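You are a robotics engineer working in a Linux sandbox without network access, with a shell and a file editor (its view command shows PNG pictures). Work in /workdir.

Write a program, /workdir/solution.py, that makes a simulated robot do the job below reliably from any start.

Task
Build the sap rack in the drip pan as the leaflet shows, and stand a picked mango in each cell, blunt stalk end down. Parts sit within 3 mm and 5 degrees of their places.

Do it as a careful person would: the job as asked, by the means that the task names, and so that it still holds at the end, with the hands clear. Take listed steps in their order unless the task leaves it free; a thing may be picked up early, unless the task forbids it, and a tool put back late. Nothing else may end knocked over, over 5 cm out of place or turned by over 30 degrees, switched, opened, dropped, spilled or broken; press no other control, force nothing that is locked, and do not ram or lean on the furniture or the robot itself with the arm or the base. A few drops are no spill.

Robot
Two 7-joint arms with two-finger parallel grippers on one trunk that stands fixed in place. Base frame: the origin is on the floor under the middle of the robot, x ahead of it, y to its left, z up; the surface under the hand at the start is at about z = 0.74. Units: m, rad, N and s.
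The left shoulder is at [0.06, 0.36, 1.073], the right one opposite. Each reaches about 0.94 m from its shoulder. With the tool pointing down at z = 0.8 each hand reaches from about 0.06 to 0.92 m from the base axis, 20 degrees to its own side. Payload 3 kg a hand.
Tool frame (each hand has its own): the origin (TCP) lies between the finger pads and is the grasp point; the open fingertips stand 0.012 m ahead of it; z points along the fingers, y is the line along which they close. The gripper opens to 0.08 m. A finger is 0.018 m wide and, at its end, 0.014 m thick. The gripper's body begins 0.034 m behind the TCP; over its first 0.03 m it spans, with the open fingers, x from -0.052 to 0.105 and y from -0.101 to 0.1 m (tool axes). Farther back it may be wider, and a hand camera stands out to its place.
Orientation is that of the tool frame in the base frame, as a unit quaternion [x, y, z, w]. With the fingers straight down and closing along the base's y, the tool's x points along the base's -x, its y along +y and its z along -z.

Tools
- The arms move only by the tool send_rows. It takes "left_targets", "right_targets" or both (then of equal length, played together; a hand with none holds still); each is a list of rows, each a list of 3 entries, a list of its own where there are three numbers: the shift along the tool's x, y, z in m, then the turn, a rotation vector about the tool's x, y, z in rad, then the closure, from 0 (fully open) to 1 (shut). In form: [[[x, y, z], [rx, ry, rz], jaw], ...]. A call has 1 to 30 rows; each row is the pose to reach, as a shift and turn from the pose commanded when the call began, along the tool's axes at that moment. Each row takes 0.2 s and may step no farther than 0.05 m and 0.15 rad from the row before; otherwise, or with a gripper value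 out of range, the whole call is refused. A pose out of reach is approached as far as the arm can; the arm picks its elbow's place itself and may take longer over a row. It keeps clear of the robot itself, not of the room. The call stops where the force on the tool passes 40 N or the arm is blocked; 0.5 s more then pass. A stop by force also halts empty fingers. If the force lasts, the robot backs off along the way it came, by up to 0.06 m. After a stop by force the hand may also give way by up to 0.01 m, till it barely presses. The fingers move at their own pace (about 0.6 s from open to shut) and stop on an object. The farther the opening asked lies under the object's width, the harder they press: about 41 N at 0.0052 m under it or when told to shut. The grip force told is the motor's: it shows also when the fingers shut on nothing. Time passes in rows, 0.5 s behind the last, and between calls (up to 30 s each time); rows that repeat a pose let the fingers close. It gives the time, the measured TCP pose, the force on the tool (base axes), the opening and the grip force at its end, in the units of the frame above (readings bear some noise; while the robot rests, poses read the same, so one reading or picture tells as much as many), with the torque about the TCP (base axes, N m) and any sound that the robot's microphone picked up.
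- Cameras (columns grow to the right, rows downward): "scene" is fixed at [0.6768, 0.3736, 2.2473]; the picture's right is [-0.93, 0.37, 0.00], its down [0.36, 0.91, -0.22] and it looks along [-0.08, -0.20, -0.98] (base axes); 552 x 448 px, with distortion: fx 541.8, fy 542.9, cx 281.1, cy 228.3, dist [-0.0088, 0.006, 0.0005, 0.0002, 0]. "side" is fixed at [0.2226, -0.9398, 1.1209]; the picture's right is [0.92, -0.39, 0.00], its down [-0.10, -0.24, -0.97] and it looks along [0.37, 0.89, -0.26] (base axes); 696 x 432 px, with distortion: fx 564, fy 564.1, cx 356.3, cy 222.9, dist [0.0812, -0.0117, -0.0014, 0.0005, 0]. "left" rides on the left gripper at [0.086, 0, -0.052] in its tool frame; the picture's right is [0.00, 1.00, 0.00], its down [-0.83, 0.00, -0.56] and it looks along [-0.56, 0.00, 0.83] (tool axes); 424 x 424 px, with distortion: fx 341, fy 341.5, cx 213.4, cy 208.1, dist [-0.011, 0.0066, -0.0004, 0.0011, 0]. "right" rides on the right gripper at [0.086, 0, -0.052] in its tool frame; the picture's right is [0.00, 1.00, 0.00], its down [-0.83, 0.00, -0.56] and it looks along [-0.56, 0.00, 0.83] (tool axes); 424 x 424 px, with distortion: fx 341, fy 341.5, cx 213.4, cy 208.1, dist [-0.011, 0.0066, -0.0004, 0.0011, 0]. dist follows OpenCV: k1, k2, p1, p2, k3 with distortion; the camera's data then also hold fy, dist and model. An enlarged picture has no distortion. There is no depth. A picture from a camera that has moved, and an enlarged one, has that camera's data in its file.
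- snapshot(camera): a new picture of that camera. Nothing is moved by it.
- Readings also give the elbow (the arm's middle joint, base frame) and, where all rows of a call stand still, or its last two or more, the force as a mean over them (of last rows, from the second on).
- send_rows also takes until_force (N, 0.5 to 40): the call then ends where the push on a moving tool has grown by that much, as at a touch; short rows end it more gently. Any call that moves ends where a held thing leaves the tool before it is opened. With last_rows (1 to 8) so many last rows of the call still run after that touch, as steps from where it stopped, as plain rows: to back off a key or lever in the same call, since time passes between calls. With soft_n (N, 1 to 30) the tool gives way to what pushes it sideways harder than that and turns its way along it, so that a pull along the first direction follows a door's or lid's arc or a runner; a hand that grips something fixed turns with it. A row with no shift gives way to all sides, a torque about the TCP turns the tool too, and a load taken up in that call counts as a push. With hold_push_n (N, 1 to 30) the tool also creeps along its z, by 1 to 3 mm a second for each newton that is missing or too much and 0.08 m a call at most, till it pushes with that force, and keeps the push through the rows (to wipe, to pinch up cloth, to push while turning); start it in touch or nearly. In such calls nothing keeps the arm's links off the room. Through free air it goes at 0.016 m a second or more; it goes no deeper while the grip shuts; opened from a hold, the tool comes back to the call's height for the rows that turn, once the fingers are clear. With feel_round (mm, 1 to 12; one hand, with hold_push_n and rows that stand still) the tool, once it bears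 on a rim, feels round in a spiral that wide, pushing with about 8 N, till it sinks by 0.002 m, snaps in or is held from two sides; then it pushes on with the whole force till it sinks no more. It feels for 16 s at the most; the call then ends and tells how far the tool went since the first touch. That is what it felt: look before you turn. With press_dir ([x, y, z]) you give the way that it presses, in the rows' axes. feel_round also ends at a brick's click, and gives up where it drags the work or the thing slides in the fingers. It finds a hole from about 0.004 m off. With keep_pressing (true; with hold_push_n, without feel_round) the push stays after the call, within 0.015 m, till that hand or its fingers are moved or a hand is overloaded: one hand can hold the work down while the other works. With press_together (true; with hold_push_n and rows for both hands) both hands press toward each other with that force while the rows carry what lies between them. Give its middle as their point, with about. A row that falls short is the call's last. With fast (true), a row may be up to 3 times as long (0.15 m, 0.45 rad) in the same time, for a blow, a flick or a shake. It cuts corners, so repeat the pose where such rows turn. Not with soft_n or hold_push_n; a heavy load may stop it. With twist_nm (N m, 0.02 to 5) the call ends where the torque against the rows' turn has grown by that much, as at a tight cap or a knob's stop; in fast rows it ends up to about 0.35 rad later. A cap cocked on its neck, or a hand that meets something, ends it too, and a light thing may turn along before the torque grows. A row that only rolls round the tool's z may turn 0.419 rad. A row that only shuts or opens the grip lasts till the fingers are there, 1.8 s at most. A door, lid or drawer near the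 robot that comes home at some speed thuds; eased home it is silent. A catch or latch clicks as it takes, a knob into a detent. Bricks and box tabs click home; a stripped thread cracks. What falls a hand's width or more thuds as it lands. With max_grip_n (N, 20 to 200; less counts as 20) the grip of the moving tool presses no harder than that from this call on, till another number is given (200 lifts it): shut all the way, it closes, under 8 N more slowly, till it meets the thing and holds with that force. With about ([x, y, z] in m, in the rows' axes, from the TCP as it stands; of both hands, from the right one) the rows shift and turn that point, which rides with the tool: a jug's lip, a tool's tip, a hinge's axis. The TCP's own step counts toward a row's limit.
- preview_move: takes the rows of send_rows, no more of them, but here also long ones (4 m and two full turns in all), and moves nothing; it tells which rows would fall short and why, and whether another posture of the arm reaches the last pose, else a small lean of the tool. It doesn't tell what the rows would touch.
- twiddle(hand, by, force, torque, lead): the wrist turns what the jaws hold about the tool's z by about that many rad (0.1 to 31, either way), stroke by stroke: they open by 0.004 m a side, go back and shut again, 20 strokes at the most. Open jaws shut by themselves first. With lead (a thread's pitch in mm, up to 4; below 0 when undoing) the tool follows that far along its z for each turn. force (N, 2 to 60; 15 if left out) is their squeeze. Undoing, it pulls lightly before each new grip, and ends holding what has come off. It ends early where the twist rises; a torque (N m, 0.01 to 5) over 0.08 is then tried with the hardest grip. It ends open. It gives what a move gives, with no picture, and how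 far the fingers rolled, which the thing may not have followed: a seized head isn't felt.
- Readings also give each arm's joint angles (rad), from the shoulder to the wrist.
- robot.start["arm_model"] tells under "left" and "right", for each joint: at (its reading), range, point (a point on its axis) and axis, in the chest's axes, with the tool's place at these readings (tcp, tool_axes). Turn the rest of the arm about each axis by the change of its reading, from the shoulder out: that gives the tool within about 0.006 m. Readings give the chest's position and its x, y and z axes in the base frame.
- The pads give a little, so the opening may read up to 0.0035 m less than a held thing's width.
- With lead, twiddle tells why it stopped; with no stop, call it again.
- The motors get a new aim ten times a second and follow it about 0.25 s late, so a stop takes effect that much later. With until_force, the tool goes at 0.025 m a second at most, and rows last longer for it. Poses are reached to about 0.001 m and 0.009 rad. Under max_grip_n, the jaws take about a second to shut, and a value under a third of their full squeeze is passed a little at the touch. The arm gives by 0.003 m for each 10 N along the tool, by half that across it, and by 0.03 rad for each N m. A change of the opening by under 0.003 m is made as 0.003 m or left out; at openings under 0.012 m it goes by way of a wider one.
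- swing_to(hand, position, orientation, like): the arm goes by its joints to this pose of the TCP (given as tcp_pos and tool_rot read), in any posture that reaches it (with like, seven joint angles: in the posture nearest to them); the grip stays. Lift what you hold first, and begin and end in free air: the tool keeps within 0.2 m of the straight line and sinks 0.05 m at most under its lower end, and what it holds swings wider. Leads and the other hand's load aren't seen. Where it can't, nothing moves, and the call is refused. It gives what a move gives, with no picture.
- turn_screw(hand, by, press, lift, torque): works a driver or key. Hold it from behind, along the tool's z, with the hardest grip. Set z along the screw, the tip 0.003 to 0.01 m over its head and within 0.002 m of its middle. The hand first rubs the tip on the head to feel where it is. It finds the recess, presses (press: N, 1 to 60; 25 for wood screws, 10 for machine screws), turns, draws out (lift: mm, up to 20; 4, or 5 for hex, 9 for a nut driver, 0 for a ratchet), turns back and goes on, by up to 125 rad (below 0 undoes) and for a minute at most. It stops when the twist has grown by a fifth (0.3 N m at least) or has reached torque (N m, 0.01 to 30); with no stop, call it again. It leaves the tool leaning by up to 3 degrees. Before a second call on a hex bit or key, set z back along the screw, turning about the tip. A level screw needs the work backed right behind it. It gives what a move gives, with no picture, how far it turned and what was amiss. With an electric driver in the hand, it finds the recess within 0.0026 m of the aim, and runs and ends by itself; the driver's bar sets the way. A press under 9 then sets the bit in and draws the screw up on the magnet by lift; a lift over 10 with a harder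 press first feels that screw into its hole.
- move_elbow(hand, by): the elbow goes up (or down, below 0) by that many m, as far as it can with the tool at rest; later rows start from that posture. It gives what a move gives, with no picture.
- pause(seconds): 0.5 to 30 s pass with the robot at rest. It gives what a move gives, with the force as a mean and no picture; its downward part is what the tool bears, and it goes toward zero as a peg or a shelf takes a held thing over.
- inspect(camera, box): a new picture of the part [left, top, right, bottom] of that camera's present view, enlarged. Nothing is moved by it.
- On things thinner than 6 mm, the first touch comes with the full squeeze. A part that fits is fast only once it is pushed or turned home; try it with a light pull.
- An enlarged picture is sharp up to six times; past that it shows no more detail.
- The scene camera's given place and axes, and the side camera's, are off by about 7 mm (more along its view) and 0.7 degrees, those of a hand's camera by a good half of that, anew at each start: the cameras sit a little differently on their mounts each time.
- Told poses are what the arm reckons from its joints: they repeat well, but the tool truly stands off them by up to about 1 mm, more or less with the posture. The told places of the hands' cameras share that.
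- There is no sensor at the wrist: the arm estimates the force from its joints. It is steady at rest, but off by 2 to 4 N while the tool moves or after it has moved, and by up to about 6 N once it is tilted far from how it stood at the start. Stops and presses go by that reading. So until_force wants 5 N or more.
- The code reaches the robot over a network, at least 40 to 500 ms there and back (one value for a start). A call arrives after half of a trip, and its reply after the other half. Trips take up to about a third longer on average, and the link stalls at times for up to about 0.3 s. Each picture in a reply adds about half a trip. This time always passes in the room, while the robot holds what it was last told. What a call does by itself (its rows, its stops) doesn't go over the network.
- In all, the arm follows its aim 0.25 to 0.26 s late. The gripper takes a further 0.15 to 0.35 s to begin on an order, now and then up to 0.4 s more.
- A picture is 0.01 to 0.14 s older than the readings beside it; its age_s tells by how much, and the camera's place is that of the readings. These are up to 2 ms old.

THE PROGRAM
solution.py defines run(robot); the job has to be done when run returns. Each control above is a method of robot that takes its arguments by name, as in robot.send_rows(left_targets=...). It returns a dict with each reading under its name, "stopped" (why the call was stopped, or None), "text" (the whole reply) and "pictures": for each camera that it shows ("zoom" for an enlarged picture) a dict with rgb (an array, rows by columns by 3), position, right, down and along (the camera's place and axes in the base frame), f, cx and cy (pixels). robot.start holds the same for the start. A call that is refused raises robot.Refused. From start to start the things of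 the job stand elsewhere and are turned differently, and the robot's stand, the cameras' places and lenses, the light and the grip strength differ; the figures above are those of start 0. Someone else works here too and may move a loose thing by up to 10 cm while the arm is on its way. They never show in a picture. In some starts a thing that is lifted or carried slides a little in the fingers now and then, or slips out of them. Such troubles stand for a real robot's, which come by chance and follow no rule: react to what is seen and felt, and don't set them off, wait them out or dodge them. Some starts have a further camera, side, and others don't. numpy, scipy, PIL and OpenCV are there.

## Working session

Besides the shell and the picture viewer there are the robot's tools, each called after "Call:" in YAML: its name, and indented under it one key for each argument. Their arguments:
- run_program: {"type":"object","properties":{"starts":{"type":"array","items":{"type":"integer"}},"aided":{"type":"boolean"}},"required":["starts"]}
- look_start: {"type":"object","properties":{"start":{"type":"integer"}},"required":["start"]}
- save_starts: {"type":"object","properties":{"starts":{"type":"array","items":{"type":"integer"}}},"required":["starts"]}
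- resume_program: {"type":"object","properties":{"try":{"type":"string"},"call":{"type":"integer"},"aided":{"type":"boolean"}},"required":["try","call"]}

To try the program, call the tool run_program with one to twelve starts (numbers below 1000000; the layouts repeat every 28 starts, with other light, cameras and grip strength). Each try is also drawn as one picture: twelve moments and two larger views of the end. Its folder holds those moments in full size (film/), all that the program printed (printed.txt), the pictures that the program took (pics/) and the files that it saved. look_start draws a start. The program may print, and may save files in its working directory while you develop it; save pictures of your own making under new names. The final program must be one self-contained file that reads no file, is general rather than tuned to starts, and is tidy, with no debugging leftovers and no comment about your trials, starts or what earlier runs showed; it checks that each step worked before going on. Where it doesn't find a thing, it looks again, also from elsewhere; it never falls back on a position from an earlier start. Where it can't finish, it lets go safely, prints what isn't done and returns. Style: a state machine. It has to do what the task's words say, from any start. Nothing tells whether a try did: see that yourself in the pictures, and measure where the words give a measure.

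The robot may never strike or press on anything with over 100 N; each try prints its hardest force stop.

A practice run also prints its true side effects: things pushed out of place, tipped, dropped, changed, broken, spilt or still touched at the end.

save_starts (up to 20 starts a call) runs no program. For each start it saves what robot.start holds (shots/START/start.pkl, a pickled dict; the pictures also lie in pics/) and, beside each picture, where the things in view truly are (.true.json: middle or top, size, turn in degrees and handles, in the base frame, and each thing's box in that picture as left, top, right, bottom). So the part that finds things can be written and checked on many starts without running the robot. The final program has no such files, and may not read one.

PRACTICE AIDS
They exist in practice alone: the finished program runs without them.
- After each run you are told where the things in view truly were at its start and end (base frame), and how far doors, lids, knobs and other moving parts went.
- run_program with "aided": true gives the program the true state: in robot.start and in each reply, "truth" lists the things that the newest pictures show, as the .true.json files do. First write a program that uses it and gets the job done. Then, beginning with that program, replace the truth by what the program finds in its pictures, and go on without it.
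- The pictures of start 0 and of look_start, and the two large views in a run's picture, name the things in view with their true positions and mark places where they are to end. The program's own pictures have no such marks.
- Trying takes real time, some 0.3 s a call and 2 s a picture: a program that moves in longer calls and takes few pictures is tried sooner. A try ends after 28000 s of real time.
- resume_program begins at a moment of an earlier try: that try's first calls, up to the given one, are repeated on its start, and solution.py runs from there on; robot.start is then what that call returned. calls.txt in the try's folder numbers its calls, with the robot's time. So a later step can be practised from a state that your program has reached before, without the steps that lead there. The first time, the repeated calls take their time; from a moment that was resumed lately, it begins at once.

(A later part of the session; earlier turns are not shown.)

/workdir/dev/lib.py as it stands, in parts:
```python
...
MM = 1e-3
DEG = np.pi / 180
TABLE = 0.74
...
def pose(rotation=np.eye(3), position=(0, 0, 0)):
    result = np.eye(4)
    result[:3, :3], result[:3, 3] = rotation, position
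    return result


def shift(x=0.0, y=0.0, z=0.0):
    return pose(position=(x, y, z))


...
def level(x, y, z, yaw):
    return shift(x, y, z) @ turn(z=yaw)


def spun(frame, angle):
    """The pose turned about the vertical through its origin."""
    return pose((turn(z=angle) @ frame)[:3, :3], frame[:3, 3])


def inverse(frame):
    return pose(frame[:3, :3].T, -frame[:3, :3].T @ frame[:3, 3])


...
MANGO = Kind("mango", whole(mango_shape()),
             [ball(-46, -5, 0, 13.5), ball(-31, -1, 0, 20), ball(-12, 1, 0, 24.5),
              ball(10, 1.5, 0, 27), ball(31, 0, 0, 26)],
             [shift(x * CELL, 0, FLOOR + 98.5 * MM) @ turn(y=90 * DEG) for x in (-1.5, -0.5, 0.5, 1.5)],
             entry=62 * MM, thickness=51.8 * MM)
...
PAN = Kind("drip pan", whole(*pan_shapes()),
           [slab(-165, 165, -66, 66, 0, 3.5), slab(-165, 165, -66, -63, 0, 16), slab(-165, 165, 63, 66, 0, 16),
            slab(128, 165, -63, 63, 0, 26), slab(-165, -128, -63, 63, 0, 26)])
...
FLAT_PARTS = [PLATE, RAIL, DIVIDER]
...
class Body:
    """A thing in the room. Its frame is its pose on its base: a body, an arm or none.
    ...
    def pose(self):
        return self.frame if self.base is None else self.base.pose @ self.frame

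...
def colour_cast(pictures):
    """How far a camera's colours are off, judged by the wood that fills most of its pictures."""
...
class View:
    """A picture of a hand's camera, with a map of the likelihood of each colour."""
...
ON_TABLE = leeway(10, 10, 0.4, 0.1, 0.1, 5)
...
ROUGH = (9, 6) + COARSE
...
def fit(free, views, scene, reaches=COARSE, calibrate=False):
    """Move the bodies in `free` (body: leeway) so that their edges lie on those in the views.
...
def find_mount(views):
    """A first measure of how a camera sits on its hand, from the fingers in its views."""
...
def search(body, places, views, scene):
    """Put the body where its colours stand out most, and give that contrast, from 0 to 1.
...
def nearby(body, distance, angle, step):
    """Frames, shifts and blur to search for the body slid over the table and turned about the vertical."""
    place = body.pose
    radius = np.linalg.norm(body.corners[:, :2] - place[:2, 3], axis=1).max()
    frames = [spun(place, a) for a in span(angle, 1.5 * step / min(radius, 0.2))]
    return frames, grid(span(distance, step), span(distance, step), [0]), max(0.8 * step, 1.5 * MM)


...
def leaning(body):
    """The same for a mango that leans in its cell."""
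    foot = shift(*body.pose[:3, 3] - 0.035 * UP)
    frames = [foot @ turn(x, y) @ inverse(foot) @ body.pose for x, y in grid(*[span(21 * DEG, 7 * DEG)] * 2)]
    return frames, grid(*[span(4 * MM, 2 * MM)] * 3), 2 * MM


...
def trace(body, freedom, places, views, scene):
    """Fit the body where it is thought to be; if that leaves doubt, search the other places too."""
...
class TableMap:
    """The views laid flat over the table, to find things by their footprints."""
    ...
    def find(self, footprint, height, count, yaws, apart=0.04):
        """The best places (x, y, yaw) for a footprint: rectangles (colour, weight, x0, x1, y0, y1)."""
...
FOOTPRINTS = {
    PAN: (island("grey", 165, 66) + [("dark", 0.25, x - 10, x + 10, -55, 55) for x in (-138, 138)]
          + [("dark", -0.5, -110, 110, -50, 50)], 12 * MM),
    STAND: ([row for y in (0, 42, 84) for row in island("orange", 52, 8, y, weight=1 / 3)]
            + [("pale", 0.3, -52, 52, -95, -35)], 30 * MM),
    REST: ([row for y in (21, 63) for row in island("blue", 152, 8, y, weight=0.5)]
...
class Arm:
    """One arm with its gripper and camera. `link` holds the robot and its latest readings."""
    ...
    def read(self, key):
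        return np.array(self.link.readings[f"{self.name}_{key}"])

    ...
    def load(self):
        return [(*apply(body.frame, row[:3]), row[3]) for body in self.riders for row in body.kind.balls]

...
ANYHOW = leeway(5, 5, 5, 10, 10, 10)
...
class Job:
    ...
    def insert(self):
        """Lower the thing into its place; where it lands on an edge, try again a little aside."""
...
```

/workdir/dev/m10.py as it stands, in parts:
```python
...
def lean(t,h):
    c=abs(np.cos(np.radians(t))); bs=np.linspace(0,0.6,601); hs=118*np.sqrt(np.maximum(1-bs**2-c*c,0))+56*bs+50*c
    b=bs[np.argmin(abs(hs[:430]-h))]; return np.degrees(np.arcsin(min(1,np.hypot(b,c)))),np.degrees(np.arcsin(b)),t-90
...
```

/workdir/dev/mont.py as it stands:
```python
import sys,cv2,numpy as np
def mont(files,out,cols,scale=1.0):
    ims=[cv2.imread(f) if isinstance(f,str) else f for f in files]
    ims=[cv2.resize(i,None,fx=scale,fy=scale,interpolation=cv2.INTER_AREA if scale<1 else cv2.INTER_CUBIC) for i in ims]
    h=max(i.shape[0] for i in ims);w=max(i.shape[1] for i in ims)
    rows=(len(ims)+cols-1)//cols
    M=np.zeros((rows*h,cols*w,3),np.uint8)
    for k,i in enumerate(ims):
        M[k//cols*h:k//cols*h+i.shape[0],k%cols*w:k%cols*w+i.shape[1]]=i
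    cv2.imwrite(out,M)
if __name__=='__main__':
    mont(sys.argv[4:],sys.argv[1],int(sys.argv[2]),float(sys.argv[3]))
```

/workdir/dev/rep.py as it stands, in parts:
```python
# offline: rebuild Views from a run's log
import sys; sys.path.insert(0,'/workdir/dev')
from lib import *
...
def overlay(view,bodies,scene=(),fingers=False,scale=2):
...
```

```bash
cd /workdir; grep -h TRUTH runs/*/debug.txt | grep -o "mango \[[^;]*" | grep -o "t[0-9.]* h[0-9]*" | sort | uniq -c | sort -k2 -V; echo; grep -h "mango in pan" runs/04[01]_*/debug.txt runs/048_*/debug.txt | sed 's/.*lean //' | sort -n | uniq -c
```

```text
     74 t6 h62
      1 t7 h66
      1 t16 h66
      1 t16 h67
      1 t38 h114
      1 t49 h125
      1 t56 h130
      1 t70 h133
      1 t71 h129
      1 t72 h130
      1 t74 h132
      4 t75 h134
      1 t75 h136
      2 t76 h131
      1 t76 h132
      2 t76 h133
      1 t76 h134
      1 t77 h126
      1 t77 h128
      1 t77 h129
      1 t77 h130
      3 t77 h131
      2 t77 h132
      5 t77 h133
      1 t78 h126
      1 t78 h129
      2 t78 h130
      1 t78 h133
      2 t79 h127
      1 t79 h129
      1 t79 h135
      1 t80 h125
      1 t80 h126
      1 t82 h126
      3 t82 h127
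      2 t82 h128
      1 t82 h129
      1 t83 h125
      5 t83 h126
      9 t83 h127
      2 t83 h128
      1 t84 h125
      6 t84 h126
      7 t84 h127
      1 t85 h124
      1 t85 h125
      1 t85 h126
      1 t85 h127
      1 t85 h130
      1 t86 h122
      4 t86 h123
      1 t86 h124
      1 t86 h125
      1 t86 h126
      1 t87 h121
      2 t87 h122
      9 t87 h123
      1 t87 h124
      1 t87 h126
      3 t88 h119
      4 t88 h120
     20 t88 h121
      3 t88 h122
      3 t88 h123
      1 t88 h124
     12 t89 h119
      4 t89 h120
      4 t89 h121
      2 t89 h122
      1 t89 h123
      2 t90 h59
      9 t90 h119
      9 t90 h120
     10 t90 h121
     13 t90 h122
     11 t90 h123
      1 t90 h124
      1 t91 h119
      4 t91 h120
      8 t91 h122
     12 t91 h123
      1 t91 h124
      1 t91 h125
      1 t92 h120
      5 t92 h121
      4 t92 h122
      7 t92 h123
      3 t92 h124
      1 t93 h121
      1 t93 h122
      2 t93 h123
      1 t93 h124
      1 t93 h125
      1 t94 h123
      1 t94 h124
      1 t94 h125
      2 t94 h126
      1 t95 h124
      1 t95 h125
      1 t95 h126
      1 t95 h131
      1 t96 h129
      1 t97 h126
      1 t103 h129
      1 t113 h130
      1 t164 h67

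      2 0
     11 1
     25 2
     29 3
     10 4
      6 5
      4 6
      2 7
      1 8
      1 10
      2 12
      1 13
      1 14
      1 18
```

```bash
cd /workdir; sed -n 175,400p src/c_vision.py; sed -n 1,75p src/d_arm.py
```

```text
@dataclass
class Match:
    points: np.ndarray
    pull: np.ndarray        # pixels across the edge for each metre that a point moves
    miss: np.ndarray        # pixels from the sample to the edge found
    weight: np.ndarray
    outline: np.ndarray     # how much of the outline each sample stands for
    confirmed: np.ndarray   # whether it lies on an edge of the right colour

    def slopes(self, frame):
        """How the samples move across their edges with a small motion in this frame."""
        pull = self.pull @ frame[:3, :3]
        return np.c_[pull, np.cross(apply(inverse(frame), self.points), pull)]


def leeway(x, y, z, roll, pitch, yaw):
    """Standard deviations of a pose along its own axes, from millimetres and degrees."""
    return np.array([x * MM, y * MM, z * MM, roll * DEG, pitch * DEG, yaw * DEG])


ON_TABLE = leeway(10, 10, 0.4, 0.1, 0.1, 5)
ARM_ERROR = leeway(0.2, 0.2, 0.2, 0.04, 0.04, 0.06)
OTHER_ARM_ERROR = leeway(1, 1, 1, 0.15, 0.15, 0.15)
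MOUNT_ERROR = leeway(4, 4, 8, 0.5, 0.5, 0.5)
COARSE = (4, 3, 2, 1.2, 0.8, 0.6)
ROUGH = (9, 6) + COARSE
FINE = (1.5, 1, 0.7, 0.5)


def fit(free, views, scene, reaches=COARSE, calibrate=False):
    """Move the bodies in `free` (body: leeway) so that their edges lie on those in the views.

    With `calibrate`, the camera's mount is fitted too, with the fingers as a further target.
    Gives for each body the share of its visible outline that was confirmed, along its worst free axis.
    """
    bodies, arm = list(free), views[0].arm
    stations = [next(i for i, other in enumerate(views) if gap(other.told, view.told)[0] < MM)
                for view in views]
    sigma = np.concatenate([*free.values(), *[ARM_ERROR if view.arm is arm else OTHER_ARM_ERROR for view in views],
                            MOUNT_ERROR if calibrate else np.full(6, 1e-9)])
    state = np.zeros(len(sigma))
    for view in views:
        view.tool = view.told
    start, mount = [body.frame for body in bodies], arm.mount
    scene = list(scene) + [b for body in bodies for b in [body] + body.riders if b not in scene]
    for reach in reaches:
        normal, gradient = np.diag(sigma ** -2), -state / sigma ** 2
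        seen, confirmed = np.zeros((2, len(bodies), 3))

        def add(match, *terms):
            slopes = np.zeros((len(match.miss), len(state)))
            for block, frame, sign in terms:
                slopes[:, 6 * block:6 * block + 6] = sign * match.slopes(frame)
            weighted = slopes.T * match.weight
            normal[:] += weighted @ slopes
            gradient[:] += weighted @ match.miss

        for view, station in zip(views, stations):
            screens, tool = view.screens(scene), view.tool
            lens = (len(bodies) + len(views), view.camera, -1)
            for i, body in enumerate(bodies):
                place = view.place_of(body)
                terms = [(i, place, 1), lens]
                if body.base is not view.arm:
                    terms.append((len(bodies) + station, tool, -1))
                for shape, local in body.pieces(without=bodies):
                    match = view.match(shape, place @ local, screens, reach * MM)
                    if match:
                        add(match, *terms)
                        telling = match.outline[:, None] * unit(match.pull @ place[:3, :3]) ** 2
                        seen[i] += telling.sum(axis=0)
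                        confirmed[i] += telling[match.confirmed].sum(axis=0)
            match = calibrate and view.match(finger_shape(view.opening)[0], tool, [], reach * MM / 3)
            if match:
                match.weight *= 0.2
                add(match, lens)
        state += np.linalg.solve(normal, gradient)
        blocks = state.reshape(-1, 6)
        for body, frame, step in zip(bodies, start, blocks):
            body.frame = frame @ from_vector(step)
        for view, station in zip(views, stations):
            view.tool = view.told @ from_vector(blocks[len(bodies) + station])
        arm.mount = mount @ from_vector(blocks[-1])
    overall = confirmed.sum(axis=1) / np.maximum(seen.sum(axis=1), 15)
    by_axis = np.where(sigma.reshape(-1, 6)[:len(bodies), :3] >= MM, (confirmed + 5) / (seen + 5), 1)
    return dict(zip(bodies, np.minimum(overall, by_axis.min(axis=1))))


def find_mount(views):
    """A first measure of how a camera sits on its hand, from the fingers in its views."""
    arm, results = views[0].arm, []
    for offset in grid((-3, 3), (-3, 3), (-7, 0, 7)):
        arm.mount = arm.MOUNT @ shift(*offset * MM)
        fit({}, views, [], ROUGH, calibrate=True)
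        matches = [view.match(finger_shape(view.opening)[0], view.tool, [], 0.3 * MM) for view in views]
        results.append((sum(match.confirmed.sum() for match in matches if match), arm.mount))
    arm.mount = max(results, key=lambda result: result[0])[1]


def search(body, places, views, scene):
    """Put the body where its colours stand out most, and give that contrast, from 0 to 1.

    `places` are frames, shifts for each of them (both in the base frame) and the blur to look with.
    """
    frames, shifts, blur = places
    others = [other for other in scene if other is not body and other.base is not body]
    scores = np.zeros((len(frames), len(shifts)))
    counts = np.zeros(len(frames))
    for view in views:
        screens, softened = view.screens(others), {}
        for i, frame in enumerate(frames):
            own = [(frame @ local, shape.blocks) for shape, local in body.pieces() if len(shape.blocks)]
            for shape, local in body.pieces():
                points, _, normal, outline, weight, scale = view.edges(shape, frame @ local, screens + own)
                chosen = np.flatnonzero(outline)
                if not len(chosen):
                    continue
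                stride = len(chosen) // 50 + 1
                chosen = chosen[::stride]
                if shape.colour not in softened:
                    width = max(0.5 * blur * np.median(scale), 0.5)
                    softened[shape.colour] = cv2.GaussianBlur(view.maps[shape.colour], (0, 0), width)
                colour = softened[shape.colour]
                pixels = view.project(points[chosen] + shifts[:, None])[0]
                across = normal[chosen] * np.maximum(blur * scale[chosen], 1.5)[:, None]
                contrast = (lookup(colour, pixels - across) - lookup(colour, pixels + across))
                scores[i] += stride * (contrast * view.holds(pixels)) @ weight[chosen]
                counts[i] += stride * weight[chosen].sum()
    scores /= np.maximum(counts, 0.7 * counts.max() + 1)[:, None]
    i, j = np.unravel_index(scores.argmax(), scores.shape)
    body.pose = shift(*shifts[j]) @ frames[i]
    return scores[i, j]


def nearby(body, distance, angle, step):
    """Frames, shifts and blur to search for the body slid over the table and turned about the vertical."""
    place = body.pose
    radius = np.linalg.norm(body.corners[:, :2] - place[:2, 3], axis=1).max()
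    frames = [spun(place, a) for a in span(angle, 1.5 * step / min(radius, 0.2))]
    return frames, grid(span(distance, step), span(distance, step), [0]), max(0.8 * step, 1.5 * MM)


def slid(body, pivot, along, up, angle):
    """The same for the body slid and turned between two faces, which lie across the pivot's y."""
    step = min(3 * DEG, 4 * MM / np.linalg.norm(body.kind.corners, axis=1).max())
    frames = [pivot @ turn(y=a) @ inverse(pivot) @ body.pose for a in span(angle, step)]
    return frames, grid(span(along, 2.5 * MM), [0], span(up, 2.5 * MM)) @ pivot[:3, :3].T, 2 * MM


def rocked(body):
    """The same for a part that may have slid along its slot in a store, and lean in it."""
    foot = body.pose @ shift(z=6 * MM)
    frames = [foot @ turn(x=a) @ inverse(foot) @ body.pose for a in span(10 * DEG, 2.5 * DEG)]
    return (frames, *slid(body, foot, 45 * MM, 0, 0)[1:])


def leaning(body):
    """The same for a mango that leans in its cell."""
    foot = shift(*body.pose[:3, 3] - 0.035 * UP)
    frames = [foot @ turn(x, y) @ inverse(foot) @ body.pose for x, y in grid(*[span(21 * DEG, 7 * DEG)] * 2)]
    return frames, grid(*[span(4 * MM, 2 * MM)] * 3), 2 * MM


def best_fit(body, freedom, frames, views, scene):
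    """Fit the body starting from each of the frames and keep the best. Gives its share."""
    results = []
    for body.frame in frames:
        results.append((fit({body: freedom}, views, scene)[body], body.frame))
    share, body.frame = max(results, key=lambda result: result[0])
    return share


def trace(body, freedom, places, views, scene):
    """Fit the body where it is thought to be; if that leaves doubt, search the other places too."""
    share = fit({body: freedom}, views, scene)[body]
    if share < 0.75:
        first = body.frame
        search(body, places, views, scene)
        share = best_fit(body, freedom, [first, body.frame], views, scene)
    return share


class Hunt:
    """A search for a flat part that lies anyhow: guesses climb to where its outline has the most contrast."""
    LEAST_CONTRAST = 0.1
    random = np.random.default_rng(0)

    def __init__(self, kind, views, known):
        shape = kind.pieces[0][0]
        rim = np.flatnonzero(shape.normals[:, 1, 1] > 0.5)
        rim = rim[np.linspace(0, len(rim) - 1, 40).astype(int)]
        self.middle = kind.corners.mean(axis=0)
        self.points, self.outward = shape.points[rim] * (1, 0, 1) - self.middle, shape.normals[rim, 0]
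        colour, twins = "ivory" if kind is PLATE else shape.colour, [body for body in known if body.kind is kind]
        self.maps = {view: view.unexplained(view.maps[colour], twins) for view in views}

    def guesses(self, view, count=3000):
        """Poses on the patches of colour in a view; most of them lie nearly flat or stand nearly upright."""
        colour, random = self.maps[view].astype(float) ** 3 + 1e-9, self.random
        cells = random.choice(colour.size, count, p=colour.ravel() / colour.sum())
        pixels = np.transpose(np.unravel_index(cells, colour.shape)[::-1])
        rays = np.c_[(pixels - view.centre) / view.focal, np.ones(count)] @ view.camera[:3, :3].T
        heights = TABLE + 0.11 * random.random(count) ** 2
        tilts = random.standard_cauchy((count, 2)) * (6, 12) + np.outer(random.random(count) < 0.6, (0, 90))
        frames = np.tile(np.eye(4), (count, 1, 1))
        frames[:, :3, :3] = Rotation.from_euler("ZYX", np.c_[360 * random.random(count), tilts] * DEG).as_matrix()
        frames[:, :3, 3] = view.camera[:3, 3] + rays * ((heights - view.camera[2, 3]) / rays[:, 2])[:, None]
        return frames

    def contrast(self, frames, blur):
        """For each pose, how much more of the colour lies just inside the outline than just outside."""
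        probes = np.r_[self.points - blur * self.outward, self.points + blur * self.outward]
        total, count = np.zeros(len(frames)), np.full(len(frames), 0.5)
        for view, colour in self.maps.items():
            seen = view.holds(view.project(frames[:, :3, 3])[0])
            if seen.any():
                near = frames[seen]
                pixels = view.project(probes @ near[:, :3, :3].transpose(0, 2, 1) + near[:, None, :3, 3])[0]
                squareness = abs((unit(view.camera[:3, 3] - near[:, :3, 3]) * near[:, :3, 1]).sum(axis=1))
                inside, outside = np.hsplit(lookup(cv2.GaussianBlur(colour, (0, 0), 350 * blur), pixels), 2)
                weight = np.logical_and(*np.hsplit(view.holds(pixels), 2)) * (0.2 + squareness[:, None])
                total[seen] += (weight * (inside - outside)).mean(axis=1)
                count[seen] += weight.mean(axis=1)
        return total / count
# ---------------------------------------------------------------- arms

class Chain:
    """An arm's kinematics, for many postures at once."""
    EASY = np.array([0, 0.2, 0, 2.0, 0, 0.9, -0.785])
    STRAIN = np.array([0.3, 0.3, 1.0, 0.1, 0.3, 0.1, 0.05])
    SEEDS = np.array([[swivel, 0.3, 0, 2.0, wrist, 0.9, roll] for roll in (-2.9, -0.8, 1.3)
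                      for swivel, wrist in ((0, 0), (0.6, -1.2), (0.6, 1.2))])

    def __init__(self, model, chest):
        self.home = np.array(model["at"])
        self.low, self.high = np.array(model["range"]).T
        self.low[3] = 0.55      # at a straighter elbow the arm has no reach to spare
        self.axes, self.points = unit(np.array(model["axis"])), np.array(model["point"]) + chest
        self.tool = pose(Rotation.from_matrix(np.array(model["tool_axes"]).T).as_matrix(),
                         np.array(model["tcp"]) + chest)

    def forward(self, joints):
        """Tool poses, and the joints' axes and places."""
        frames = np.tile(np.eye(4), (len(joints), 1, 1))
        axes, points = [], []
        for axis, point, angle in zip(self.axes, self.points, (joints - self.home).T):
            axes.append(frames[:, :3, :3] @ axis)
            points.append(frames[:, :3, :3] @ point + frames[:, :3, 3])
            skew, angle = np.cross(np.eye(3), axis), angle[:, None, None]
            frames[:, :3, :3] @= np.eye(3) + np.sin(angle) * skew + (1 - np.cos(angle)) * (skew @ skew)
            frames[:, :3, 3] = points[-1] - frames[:, :3, :3] @ point
        return frames @ self.tool, np.stack(axes, axis=1), np.stack(points, axis=1)

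    def follow(self, targets, joints, steps=12, ease=0.0):
        """Postures that reach the targets from those given, and their costs (inf: out of reach)."""
        for step in range(steps + 1):
            tools, axes, points = self.forward(joints)
            twist = Rotation.from_matrix(targets[:, :3, :3] @ tools[:, :3, :3].transpose(0, 2, 1))
            error = np.c_[targets[:, :3, 3] - tools[:, :3, 3], 0.3 * twist.as_rotvec()]
            if step == steps:
                break
            slopes = np.concatenate([np.cross(axes, tools[:, None, :3, 3] - points), 0.3 * axes], axis=2)
            drift = self.STRAIN * (self.EASY - joints) + 3 * (
                np.maximum(self.low + 0.4 - joints, 0) - np.maximum(joints - self.high + 0.4, 0))
            drift *= ease * (step < steps - 6)
            rest = error - (drift[:, None] @ slopes)[:, 0]
            change = drift + (slopes @ np.linalg.solve(
                slopes.transpose(0, 2, 1) @ slopes + 3e-4 * np.eye(6), rest[..., None]))[..., 0]
            change /= np.maximum(1, abs(change).max(axis=1, keepdims=True) / 0.4)
            joints = np.clip(joints + change, self.low, self.high)
        room = np.minimum(joints - self.low, self.high - joints).min(axis=1)
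        wrung, wrist_straight = abs(joints[:, 0]) - 1.5, 0.25 - joints[:, 5]
        cost = ((self.STRAIN * (joints - self.EASY) ** 2).sum(axis=1)
                + (15, 4, 4) @ np.maximum([0.35 - room, wrung, wrist_straight], 0))
        return joints, np.where((np.linalg.norm(error, axis=1) < MM) & (room > 0.15), cost, np.inf)

    def solve(self, targets):
        """The easiest posture for each target, and its cost."""
        count, rows = len(self.SEEDS), np.arange(len(targets))
        joints, cost = self.follow(np.repeat(targets, count, axis=0),
                                   np.tile(self.SEEDS, (len(targets), 1)), steps=30, ease=0.3)
        best = rows * count + cost.reshape(-1, count).argmin(axis=1)
        return joints[best], cost[best]


def hand_balls(opening, side):
    """Centres and radii of balls that fill the hand and the wrist, in the tool frame."""
    half = opening / MM / 2
    rows = [(0, y, z, 20.5) for y in np.linspace(-85, 85, 13) for z in (-53, -70, -88)]
    rows += [(x, y, -41, 7) for x in (-11, 11) for y in np.linspace(-91, 91, 15)]
    rows += [(-44, y, z, 10) for y in (-9, 9) for z in (-52, -72)]
    rows += [(92, y, -63, 19.5) for y in (-3, 3)] + [(x, 0, 0.4 * x - 105, 7) for x in (35, 50, 65)]
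    rows += [(0, 0, z, 46) for z in (-140, -175, -210, -245)]
    rows += [(-45, 45 * side, -130, 34), (-62, 62 * side, -125, 31),
             (0, -70 * side, -120, 18), (0, -95 * side, -105, 18)]
    for finger in (-1, 1):
        rows += [(x, finger * (half + 7.5), z, 7.5) for x in (-3.5, 3.5) for z in (4.5, -3)]
        rows += [(0, finger * (half + 14), -13, 9), (0, finger * (half + 18), -25, 9.5)]
    return np.array(rows) * MM
```

```bash
cd /workdir; sed -n 180,312p src/b_shapes.py; grep -n "def seat_goals" -A22 src/e_room.py; grep -n "def leaning" -A12 src/*.py; sed -n 300,325p src/f_job.py
```

```text
    seats: list = ()            # its places in the pan's frame
    entry: float = 0.0          # the height over its seat at which it first meets the rack
    way_in: list = ()           # the poses, from its seat, by which it gets there, if not straight down
    grip_height: float = 0.0    # where the fingers take it
    thickness: float = 5 * MM

    @property
    def corners(self):
        return np.concatenate([apply(frame, grid(*[(-h - radius, h + radius) for h in half]))
                               for frame, half, radius in self.slabs])

    @property
    def balls(self):
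        """Centres and radii of balls that fill it."""
        rows = []
        for frame, half, radius in self.slabs:
            steps = [np.linspace(-h, h, int(2 * h / 0.025) + 2) if h > 0.008 else [0] for h in half]
            rows += [(*p, radius + half.min()) for p in apply(frame, grid(*steps))]
        return np.array(rows)


def whole(*shapes):
    return [(shape, np.eye(4)) for shape in shapes]


def tipped(aside, height, angle):
    """An end plate on one corner. Its groove leaves it hardly any play, so that corner feels for the end first."""
    return shift((52 + aside) * MM, 0, height * MM) @ turn(y=angle * DEG) @ shift(-52 * MM)


FLOOR = 5 * MM
RACK_TOP = FLOOR + 95 * MM
CELL = 69 * MM
LEAFLET_LEAN = turn(x=-36 * DEG)

PLATE = Kind("end plate",
             whole(slotted("pale", 52, 95, top=[(-34.5, 6, 18), (-17, 9, 60), (17, 9, 60), (34.5, 6, 18)])),
             [slab(-52, 52, -2.5, 2.5, 0, 95)],
             [level(x * CELL, 0, FLOOR, 90 * DEG) for x in (-2, 2)],
             entry=23 * MM, grip_height=84 * MM,
             way_in=[tipped(-2.5, 26, 4), tipped(-2.5, 12.5, 4), tipped(1.2, 12.5, 4), tipped(1.2, 12.5, 0)])
ROD = Kind("bearer rod", whole(rod_shape()), [slab(-142.5, 142.5, 0, 0, 0, 0, rounding=4)],
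           [shift(0, y * MM, FLOOR + 39 * MM) for y in (-17, 17)],
           entry=62 * MM, grip_height=2.5 * MM, thickness=8 * MM)
RAIL = Kind("side rail",
            whole(slotted("blue", 152, 36, top=[(x, 6, 18) for x in (-69, 0, 69)],
                          bottom=[(-138, 6, 18), (138, 6, 18)])),
            [slab(-152, 152, -2.5, 2.5, 0, 36)],
            [shift(0, y * CELL, RACK_TOP - 36 * MM) for y in (-0.5, 0.5)],
            entry=36 * MM, grip_height=28 * MM)
DIVIDER = Kind("cell divider", whole(slotted("orange", 52, 36, bottom=[(-34.5, 6, 18), (34.5, 6, 18)])),
               [slab(-52, 52, -2.5, 2.5, 0, 36)],
               [level(x * CELL, 0, RACK_TOP - 36 * MM, 90 * DEG) for x in (-1, 0, 1)],
               entry=36 * MM, grip_height=28 * MM)
MANGO = Kind("mango", whole(mango_shape()),
             [ball(-46, -5, 0, 13.5), ball(-31, -1, 0, 20), ball(-12, 1, 0, 24.5),
              ball(10, 1.5, 0, 27), ball(31, 0, 0, 26)],
             [shift(x * CELL, 0, FLOOR + 98.5 * MM) @ turn(y=90 * DEG) for x in (-1.5, -0.5, 0.5, 1.5)],
             entry=62 * MM, thickness=51.8 * MM)
GRIPPED_MANGO = replace(MANGO, pieces=whole(mango_shape(squash=0.955)))
PAN = Kind("drip pan", whole(*pan_shapes()),
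           [slab(-165, 165, -66, 66, 0, 3.5), slab(-165, 165, -66, -63, 0, 16), slab(-165, 165, 63, 66, 0, 16),
            slab(128, 165, -63, 63, 0, 26), slab(-165, -128, -63, 63, 0, 26)])
STAND = Kind("plate stand", [], [slab(-35, 35, -105, 105, 0, 8), slab(-28, -12, -105, 105, 0, 20),
                                 slab(12, 28, -105, 105, 0, 20)])
REST = Kind("rail rest", [], [slab(-116, -100, -82, 82, 0, 22), slab(100, 116, -82, 82, 0, 22),
                              slab(-116, 116, -11, 11, 0, 8)])
LEAFLET = Kind("leaflet",
               [(Shape("pale", [s for s in block_edges(-210, 210, 0, 1, 0, 328) if s[0][2] < 120]),
                 LEAFLET_LEAN)],
               [slab(-210, 210, 0, 200, 0, 328, LEAFLET_LEAN, 3), slab(-1500, 1500, 215, 500, 0, 1500)])

PITCH = 42 * MM
STORES = {STAND: [(kind, shift(0, (i - 2) * PITCH, 8 * MM))
                  for i, kind in enumerate([PLATE] * 2 + [DIVIDER] * 3)],
          REST: [(kind, shift(0, (i - 1.5) * PITCH, 21 * MM if kind is ROD else 8 * MM))
                 for i, kind in enumerate([ROD] * 2 + [RAIL] * 2)]}
FIXTURES = [PAN, STAND, REST, LEAFLET]
FLAT_PARTS = [PLATE, RAIL, DIVIDER]
PARTS = [PLATE, ROD, RAIL, DIVIDER]
LEAFLET_ORDER = PARTS + [MANGO]


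def lying_mango(x, y, yaw, flipped):
    return level(x, y, TABLE + 23.5 * MM, yaw) @ turn(y=-6.2 * DEG) @ turn(x=np.pi * flipped)


class Body:
    """A thing in the room. Its frame is its pose on its base: a body, an arm or none.

    `seat` is the number of its place in the rack, once it has been seen to sit there.
    """

    def __init__(self, kind, frame, base=None):
        self.kind, self.frame, self.base = kind, frame, base
        self.riders = []
        self.seat = None

    def rebase(self, base):
        place = self.pose
        if self.base is not None:
            self.base.riders.remove(self)
        self.base = base
        if base is not None:
            base.riders.append(self)
        self.pose = place

    @property
    def pose(self):
        return self.frame if self.base is None else self.base.pose @ self.frame

    @pose.setter
    def pose(self, place):
        self.frame = place if self.base is None else inverse(self.base.pose) @ place

    def pieces(self, without=()):
        """Its shapes and those of the bodies that ride on it, in its own frame."""
        return self.kind.pieces + [(shape, rider.frame @ local) for rider in self.riders
                                   if rider not in without for shape, local in rider.kind.pieces]

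    @property
    def corners(self):
        return np.concatenate([apply(body.pose, body.kind.corners) for body in [self] + self.riders])

    @property
    def middle(self):
        return apply(self.pose, self.kind.corners.mean(axis=0))

    @property
    def slabs(self):
        return [(self.pose @ frame, half, rounding) for frame, half, rounding in self.kind.slabs]


187:    def seat_goals(self, kind, seats):
188-        """The ways round that a thing can sit. A mango set across the one diagonal of its cell slumps."""
189-        return [Goal(self.pan, spun(kind.seats[seat], angle * DEG), seat, 5 * ramp(abs(angle % 180 - 135), 48, 10))
190-                for seat in seats for angle in range(0, 360, 15 if kind is MANGO else 180)]
191-
192-    def store_of(self, kind):
193-        return next(body for body in self.bodies if kind in dict(STORES.get(body.kind, ())))
194-
195-    def empty_slots(self, kind, *leaving):
196-        """The frames in its store that could take a part of this kind."""
197-        store = self.store_of(kind)
198-        slabs = self.slabs(store, *leaving)
199-        return [frame for meant, frame in STORES[store.kind] if (meant is ROD) == (kind is ROD)
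200-                and distances(apply(store.pose @ frame, kind.balls[:, :3]), 0, slabs) > 6 * MM]
201-
202-    def slabs(self, *without):
203-        """The bulk of what is on the table, leaving out these bodies."""
204-        return [piece for body in self.bodies if body.base not in self.arms and body not in without
205-                for piece in body.slabs]
206-
207-    def obstacles(self, arm):
208-        """The same with the other arm's load."""
209-        return self.slabs() + [piece for body in arm.other.riders for piece in body.slabs]
src/c_vision.py:333:def leaning(body):
src/c_vision.py-334-    """The same for a mango that leans in its cell."""
src/c_vision.py-335-    foot = shift(*body.pose[:3, 3] - 0.035 * UP)
src/c_vision.py-336-    frames = [foot @ turn(x, y) @ inverse(foot) @ body.pose for x, y in grid(*[span(21 * DEG, 7 * DEG)] * 2)]
src/c_vision.py-337-    return frames, grid(*[span(4 * MM, 2 * MM)] * 3), 2 * MM
src/c_vision.py-338-
src/c_vision.py-339-
src/c_vision.py-340-def best_fit(body, freedom, frames, views, scene):
src/c_vision.py-341-    """Fit the body starting from each of the frames and keep the best. Gives its share."""
src/c_vision.py-342-    results = []
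src/c_vision.py-343-    for body.frame in frames:
src/c_vision.py-344-        results.append((fit({body: freedom}, views, scene)[body], body.frame))
src/c_vision.py-345-    share, body.frame = max(results, key=lambda result: result[0])
            freedom, places = IN_SLOTS, slid(body, body.pose, 0, 35 * MM, 13 * DEG)
        else:
            freedom, places = IN_RACK, slid(body, body.pose, 15 * MM, 20 * MM, 9 * DEG)
        share = trace(body, freedom, places, views, self.room.bodies)
        if share <= SURE:
            body.frame = before
        elif body.seat is None or body.kind not in FLAT_PARTS or self.has_moved(body, before, views):
            body.seat = seat_of(body)
        if body.seat is not None and body.kind is not MANGO:
            body.frame = body.kind.seats[body.seat]
        return share

    def has_moved(self, body, before, views):
        """Whether a part's new frame fits clearly better than its old one. Seen edge on, it fits anywhere."""
        others = [other for other in self.room.bodies if other is not body]
        old, new = (fit({probe: IN_PLACE}, views, others, FINE)[probe]
                    for probe in (Body(body.kind, frame, body.base) for frame in (before, body.frame)))
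        return new > old + 0.08

    def confirm(self, body, freedom, views):
        """Fit a thing to new pictures; it has to be about where it was thought to be."""
        before = body.frame
        if fit({body: freedom}, views, self.room.bodies)[body] < (UNSURE + SURE) / 2:
            body.frame = before
            raise Setback(f"the {body.kind.name} is not where it was")
        for view in views:
```

```bash
cd /workdir; grep -n "class Arm" -A45 src/d_arm.py | head -90; grep -n "class TableMap" -A45 src/c_vision.py; grep -n "FOOTPRINTS" src/c_vision.py src/b_shapes.py | head
```

```text
102:class Arm:
103-    """One arm with its gripper and camera. `link` holds the robot and its latest readings."""
104-    MOUNT = shift(0.086, 0, -0.052) @ turn(y=-34.2 * DEG) @ turn(z=90 * DEG)
105-    WIDE, HALF_OPEN = 0.08, 0.05
106-
107-    def __init__(self, link, name):
108-        self.link, self.name = link, name
109-        self.side = 1 if name == "left" else -1
110-        start = link.robot.start
111-        self.chain = Chain(start["arm_model"][name], np.array(start["chest position"]))
112-        self.shoulder = self.chain.points[1]
113-        self.lens = start["pictures"][name]
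114-        self.mount, self.cast = self.MOUNT, np.zeros(2)
115-        self.closure = self.load_width = 0.0
116-        self.riders = []
117-        self.grudges = []
118-        self.rest = self.chain.solve((shift(0.3, self.side * 0.58, TABLE + 0.44) @ POINT_DOWN)[None])[0][0]
119-        self.parked = self.bulk(self.rest)
120-
121-    @property
122-    def other(self):
123-        return next(arm for arm in self.link.arms if arm is not self)
124-
125-    def read(self, key):
126-        return np.array(self.link.readings[f"{self.name}_{key}"])
127-
128-    @property
129-    def pose(self):
130-        return pose(Rotation.from_quat(self.read("tool_rot")).as_matrix(), self.read("tcp_pos"))
131-
132-    @property
133-    def joints(self):
134-        return self.read("joint angles")
135-
136-    @property
137-    def opening(self):
138-        return float(self.read("gripper_width"))
139-
140-    @property
141-    def squeeze(self):
142-        return float(self.read("grip_force"))
143-
144-    def links(self, joints):
145-        """Centres and radii of balls that fill the forearm, for each posture."""
146-        _, axes, points = self.chain.forward(joints)
147-        elbow, wrist, hinge = points[:, 3], points[:, 5], axes[:, 5]
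448:class TableMap:
449-    """The views laid flat over the table, to find things by their footprints."""
450-    STEP = 3 * MM
451-    X, Y = np.arange(0.15, 1.15, STEP), np.arange(-0.7, 0.7, STEP)
452-
453-    def __init__(self, views):
454-        self.views = views
455-        self.cells = np.stack(np.meshgrid(self.X, self.Y, [0.0]), axis=-1)[:, :, 0]
456-
457-    def layer(self, colour, height):
458-        total, count = 0, 0
459-        for view in self.views:
460-            points = self.cells + (0, 0, TABLE + height)
461-            pixels, depth = view.project(points)
462-            inside = view.holds(pixels) & (depth > 0.05)
463-            inside[inside] = ~view.hidden(points[inside], view.screens([]))
464-            total, count = total + inside * lookup(view.maps[colour], pixels), count + inside
465-        return (total / np.maximum(count, 1)).astype(np.float32)
466-
467-    def find(self, footprint, height, count, yaws, apart=0.04):
468-        """The best places (x, y, yaw) for a footprint: rectangles (colour, weight, x0, x1, y0, y1)."""
469-        colours = {row[0] for row in footprint}
470-        layers = {colour: self.layer(colour, height) for colour in colours}
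471-        reach = np.hypot(*np.abs([row[2:] for row in footprint]).reshape(-1, 2, 2).max(axis=(0, 2)))
472-        x, y = np.meshgrid(*[span(reach, self.STEP / MM)] * 2)
473-        scores = []
474-        for yaw in yaws:
475-            u, v = x * np.cos(yaw) + y * np.sin(yaw), y * np.cos(yaw) - x * np.sin(yaw)
476-            kernels = dict.fromkeys(colours, 0)
477-            for colour, weight, x0, x1, y0, y1 in footprint:
478-                inside = (u > x0) & (u < x1) & (v > y0) & (v < y1)
479-                kernels[colour] = kernels[colour] + weight * inside / inside.sum()
480-            scores.append(sum(cv2.filter2D(layers[colour], -1, kernel.astype(np.float32),
481-                                           borderType=cv2.BORDER_CONSTANT)
482-                              for colour, kernel in kernels.items()))
483-        best, which = np.max(scores, axis=0), np.argmax(scores, axis=0)
484-        places = []
485-        while len(places) < count and best.max() > 0.15:
486-            cell = np.unravel_index(best.argmax(), best.shape)
487-            places.append((*self.cells[cell][:2], yaws[which[cell]]))
488-            best[np.linalg.norm(self.cells - self.cells[cell], axis=-1) < apart] = 0
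489-        return places
490-
491-
492-def island(colour, half_x, half_y, y=0, margin=14, weight=1.0):
493-    """A footprint: a patch of a colour with none of it round about."""
src/c_vision.py:500:FOOTPRINTS = {
```

```bash
cd /workdir; cat > dev/lean.py <<'EOF'
# offline: lean of the mangoes in the last two hand pictures of a run:  python3 dev/lean.py 049_start167 ...
import sys; sys.path.insert(0,'/workdir/dev')
from lib import *
import json,glob
from types import SimpleNamespace as NS
from PIL import Image
from rep import overlay
np.set_printoptions(precision=1,suppress=True,linewidth=200)
for run in sys.argv[1:]:
    files=sorted(glob.glob(f'runs/{run}/pics/*_zoom.png'),key=lambda f:int(f.split('/')[-1].split('_')[0]))[-2:]
    arm=NS(mount=Arm.MOUNT,cast=np.zeros(2),opening=0.08,other=NS(pose=shift(0,0,5),opening=0.08))
    pics=[]
    for f in files:
        p=json.load(open(f[:-3]+'json')); p['rgb']=np.array(Image.open(f).convert('RGB')); pics.append(p)
    arm.cast=colour_cast(pics)
    views=[]
    for p in pics:
        cam=pose(Rotation.from_matrix(np.array([p['right'],p['down'],p['along']]).T).as_matrix(),np.array(p['position']))
        arm.pose=cam@inverse(Arm.MOUNT); views.append(View(p,arm))
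    pan=Body(PAN,np.eye(4)); pan.riders=[Body(k,f,pan) for k in FLAT_PARTS for f in k.seats]
    res=[]
    for x,y,yaw in TableMap(views).find(*FOOTPRINTS[PAN],3,np.arange(0,180,3)*DEG,apart=0.02):
        pan.frame=level(x,y,TABLE,yaw)
        search(pan,nearby(pan,30*MM,9*DEG,3*MM),views,[])
        arm.mount=Arm.MOUNT
        res.append((fit({pan:ON_TABLE},views,[],ROUGH,calibrate=True)[pan],pan.frame,arm.mount))
    s,pan.frame,arm.mount=max(res,key=lambda r:r[0])
    scene=[pan]+pan.riders; ms=[]
    for f in MANGO.seats:
        m=Body(MANGO,f,pan); ms.append(m)
    scene+=ms; out=[]
    for i,m in enumerate(ms):
        rs=[]
        for a in range(0,360,45):
            m.frame=spun(MANGO.seats[i],a*DEG)
            rs.append((trace(m,ANYHOW,leaning(m),views,scene),m.frame))
        sh,m.frame=max(rs,key=lambda r:r[0])
        out.append(f'{np.degrees(np.arccos(-m.frame[2,0])):.0f}deg({sh:.2f})')
    print(run,f'pan {s:.2f}',*out,flush=True)
    cv2.imwrite(f'/tmp/lean_{run}.png',np.hstack([overlay(v,ms,scene,scale=2) for v in views]))
EOF
time python3 dev/lean.py 049_start167
```

```text
049_start167 pan 0.41 5deg(0.71) 21deg(0.73) 12deg(0.52) 2deg(0.69)
real	0m17.504s
user	0m17.355s
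sys	0m0.188s
```

View /tmp/lean_049_start167.png

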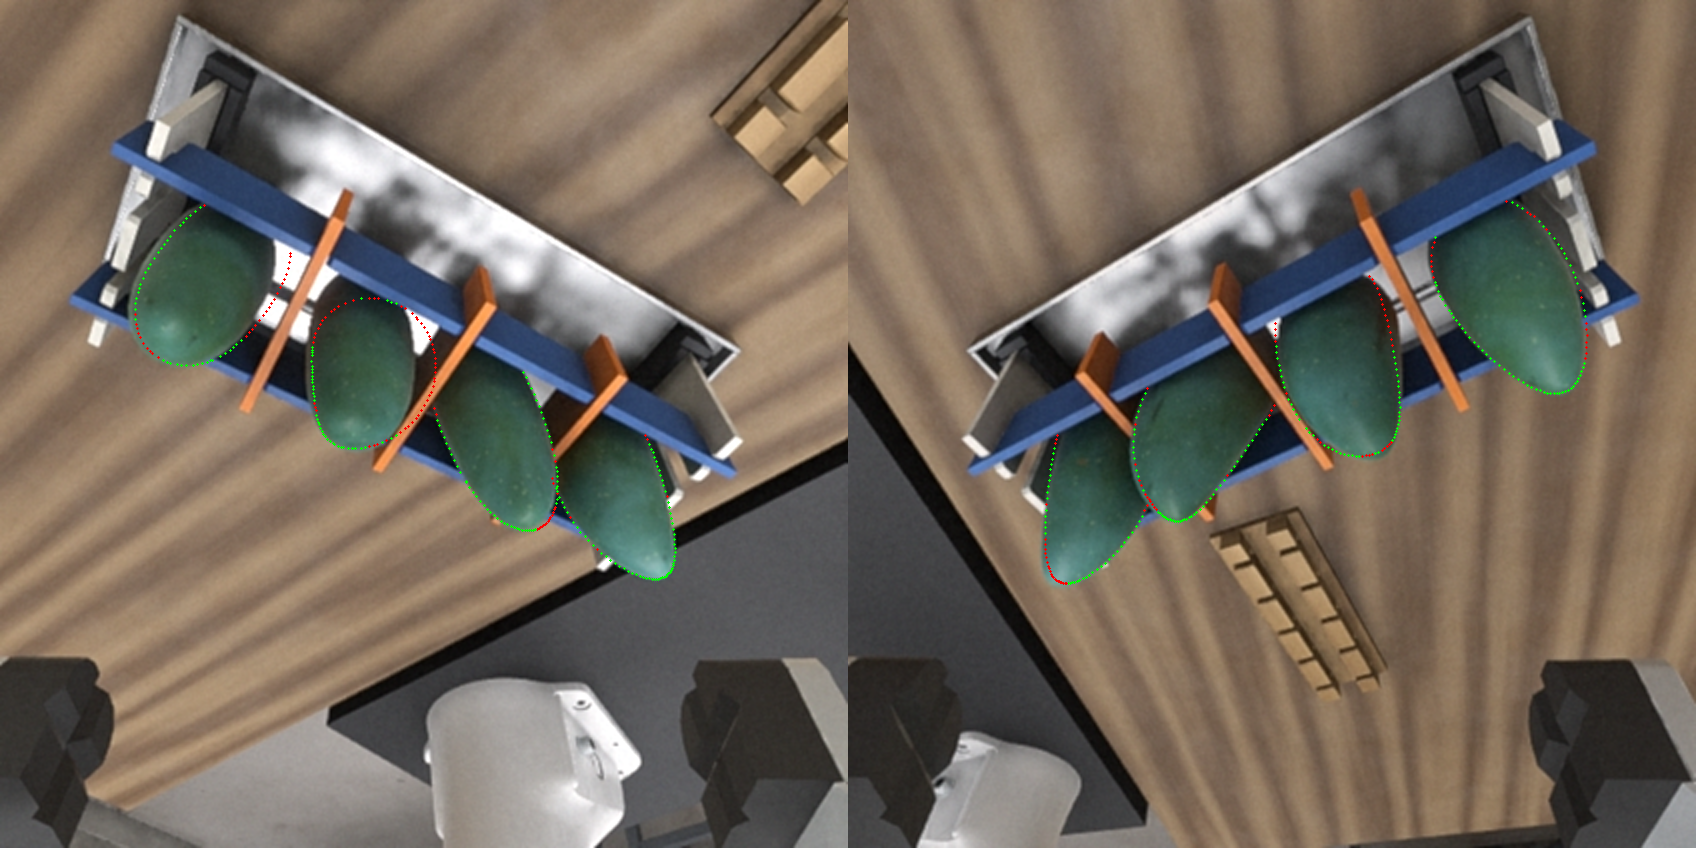

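```bash
cd /workdir; python3 dev/lean.py 049_start14{2,3,4,5,6,7} > /tmp/l1.txt & python3 dev/lean.py 049_start1{48,49,50,51,52} > /tmp/l2.txt; wait; cat /tmp/l1.txt /tmp/l2.txt
```

```text
049_start142 pan 0.20 1deg(0.00) 0deg(0.00) 0deg(0.00) 0deg(0.00)
049_start143 pan 0.32 0deg(0.00) 31deg(0.16) 0deg(0.00) 0deg(0.00)
049_start144 pan 0.53 5deg(0.79) 9deg(0.57) 9deg(0.80) 10deg(0.87)
049_start145 pan 0.21 0deg(0.00) 0deg(0.00) 0deg(0.00) 0deg(0.00)
049_start146 pan 0.19 0deg(0.00) 0deg(0.00) 0deg(0.00) 1deg(0.00)
049_start147 pan 0.61 4deg(0.83) 4deg(0.83) 6deg(0.74) 5deg(0.76)
049_start148 pan 0.14 31deg(0.02) 26deg(0.12) 31deg(0.03) 2deg(0.00)
049_start149 pan 0.08 0deg(0.00) 0deg(0.00) 0deg(0.00) 0deg(0.00)
049_start150 pan 0.23 0deg(0.00) 0deg(0.00) 22deg(0.24) 0deg(0.00)
049_start151 pan 0.64 6deg(0.90) 1deg(0.85) 9deg(0.63) 7deg(0.67)
049_start152 pan 0.17 1deg(0.00) 1deg(0.00) 0deg(0.00) 0deg(0.00)
```

```bash
cd /workdir; python3 - <<'EOF'
s=open('dev/lean.py').read()
a=s.index("    files=sorted"); b=s.index("    scene=[pan]+pan.riders")
s=s[:a]+'''    allf=sorted(glob.glob(f'runs/{run}/pics/*_zoom.png'),key=lambda f:int(f.split('/')[-1].split('_')[0]))
    def make(files,opening):
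        arm=NS(mount=Arm.MOUNT,cast=np.zeros(2),opening=opening,other=NS(pose=shift(0,0,5),opening=0.08),MOUNT=Arm.MOUNT)
        pics=[]
        for f in files:
            p=json.load(open(f[:-3]+'json')); p['rgb']=np.array(Image.open(f).convert('RGB')); pics.append(p)
        arm.cast=colour_cast(pics); views=[]
        for p in pics:
            cam=pose(Rotation.from_matrix(np.array([p['right'],p['down'],p['along']]).T).as_matrix(),np.array(p['position']))
            arm.pose=cam@inverse(Arm.MOUNT); views.append(View(p,arm))
        return arm,views
    first=make(allf[:4],0.05)[1]+make(allf[4:8],0.05)[1]
    arm,views=make(allf[-2:],0.08)
    find_mount(views); mount=arm.mount
    pan=Body(PAN,np.eye(4)); pan.riders=[Body(k,f,pan) for k in FLAT_PARTS for f in k.seats]
    res=[]
    for x,y,yaw in TableMap(first).find(*FOOTPRINTS[PAN],2,np.arange(0,180,3)*DEG,apart=0.02):
        pan.frame=level(x,y,TABLE,yaw); arm.mount=mount
        search(pan,nearby(pan,24*MM,6*DEG,3*MM),views,[])
        fit({pan:ON_TABLE},views,[],ROUGH,calibrate=True)
        res.append((fit({pan:ON_TABLE},views,[],ROUGH,calibrate=True)[pan],pan.frame,arm.mount))
    s,pan.frame,arm.mount=max(res,key=lambda r:r[0])
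'''+s[b:]
open('dev/lean.py','w').write(s)
EOF
python3 dev/lean.py 049_start14{2,3,4,5,6,7} > /tmp/l1.txt & python3 dev/lean.py 049_start1{48,49,50,51,52,67} > /tmp/l2.txt; wait; cat /tmp/l1.txt /tmp/l2.txt
```

```text
049_start142 pan 0.65 3deg(0.87) 4deg(0.78) 8deg(0.65) 7deg(0.52)
049_start143 pan 0.62 2deg(0.82) 5deg(0.76) 2deg(0.56) 2deg(0.70)
049_start144 pan 0.55 3deg(0.80) 8deg(0.56) 9deg(0.76) 10deg(0.84)
049_start145 pan 0.61 6deg(0.81) 2deg(0.76) 6deg(0.73) 3deg(0.63)
049_start146 pan 0.63 3deg(0.82) 9deg(0.80) 2deg(0.68) 6deg(0.67)
049_start147 pan 0.61 4deg(0.82) 5deg(0.83) 6deg(0.78) 5deg(0.76)
049_start148 pan 0.63 7deg(0.80) 3deg(0.74) 3deg(0.65) 3deg(0.72)
049_start149 pan 0.63 5deg(0.91) 10deg(0.75) 8deg(0.66) 3deg(0.69)
049_start150 pan 0.66 5deg(0.98) 9deg(0.71) 8deg(0.63) 7deg(0.60)
049_start151 pan 0.65 7deg(0.91) 1deg(0.85) 9deg(0.63) 7deg(0.66)
049_start152 pan 0.62 6deg(0.83) 7deg(0.82) 8deg(0.70) 6deg(0.78)
049_start167 pan 0.62 2deg(0.85) 20deg(0.80) 8deg(0.57) 3deg(0.73)
```

```bash
cd /workdir; awk '$1>=455 && $1<=510' runs/049_start167/calls.txt | tr '\n' ';' | cut -c1-1800; echo; ls runs/049_start167/pics/*.png | sed 's/.*\///; s/_zoom.png//' | sort -n | awk '$1>430' | tr '\n' ' '; cat dev/mont.py
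```

```text
455 856.2 s send_rows;456 857.3 s send_rows;457 859.8 s send_rows;458 860.9 s send_rows;459 862.0 s send_rows;460 863.2 s send_rows;461 865.3 s send_rows;462 867.2 s send_rows;463 869.1 s send_rows;464 870.9 s swing_to;465 874.6 s swing_to;466 877.7 s swing_to;467 880.6 s swing_to;468 882.0 s swing_to;469 883.1 s send_rows;470 884.9 s send_rows;471 887.7 s swing_to;472 888.2 s inspect;473 888.8 s inspect;474 895.6 s swing_to;475 897.1 s swing_to;476 898.5 s swing_to;477 899.8 s swing_to;478 900.5 s send_rows;479 903.4 s swing_to;480 906.3 s swing_to;481 907.6 s send_rows;482 909.8 s swing_to;483 910.3 s inspect;484 913.4 s swing_to;485 913.9 s inspect;486 916.7 s swing_to;487 917.1 s inspect;488 921.2 s swing_to;489 921.6 s inspect;490 924.5 s swing_to;491 926.3 s send_rows;492 928.4 s swing_to;493 928.9 s inspect;494 932.0 s swing_to;495 932.4 s inspect;496 935.2 s swing_to;497 935.6 s inspect;498 941.4 s swing_to;499 942.8 s send_rows;500 945.8 s swing_to;501 948.7 s swing_to;502 949.1 s inspect;503 952.0 s swing_to;504 954.4 s swing_to;505 954.8 s inspect;506 972.2 s send_rows;507 975.7 s swing_to;508 976.9 s send_rows;509 977.4 s inspect;510 979.3 s send_rows;

431 433 434 442 443 447 453 455 478 479 481 482 490 491 495 502 504 524 525 535 537 539 541 545 547 550 555 558 562 564 583 584 592 593 595 596 605 606 609 613 615 633 635 637 638 646 647 650 654 657 import sys,cv2,numpy as np
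def mont(files,out,cols,scale=1.0):
    ims=[cv2.imread(f) if isinstance(f,str) else f for f in files]
    ims=[cv2.resize(i,None,fx=scale,fy=scale,interpolation=cv2.INTER_AREA if scale<1 else cv2.INTER_CUBIC) for i in ims]
    h=max(i.shape[0] for i in ims);w=max(i.shape[1] for i in ims)
    rows=(len(ims)+cols-1)//cols
    M=np.zeros((rows*h,cols*w,3),np.uint8)
    for k,i in enumerate(ims):
        M[k//cols*h:k//cols*h+i.shape[0],k%cols*w:k%cols*w+i.shape[1]]=i
    cv2.imwrite(out,M)
if __name__=='__main__':
    mont(sys.argv[4:],sys.argv[1],int(sys.argv[2]),float(sys.argv[3]))
```

```bash
cd /workdir; P=runs/049_start167/pics; python3 dev/mont.py /tmp/m167.png 4 0.9 $(for n in 479 481 482 490 491 495 502 504 524 525 537 539 555 558 562 564; do echo $P/${n}_zoom.png; done); grep -n inspect runs/049_start167/calls.txt | awk -F: '$1>400' | cut -d' ' -f1 | cut -d: -f2 | tr '\n' ' '
```

```text
402 407 409 428 429 431 432 440 441 445 451 453 472 473 483 485 487 489 493 495 497 502 505 509 511 529 530 538 539 541 542 550 551 554 558 560 578 579 581 582 590 591 594 598 601 
```

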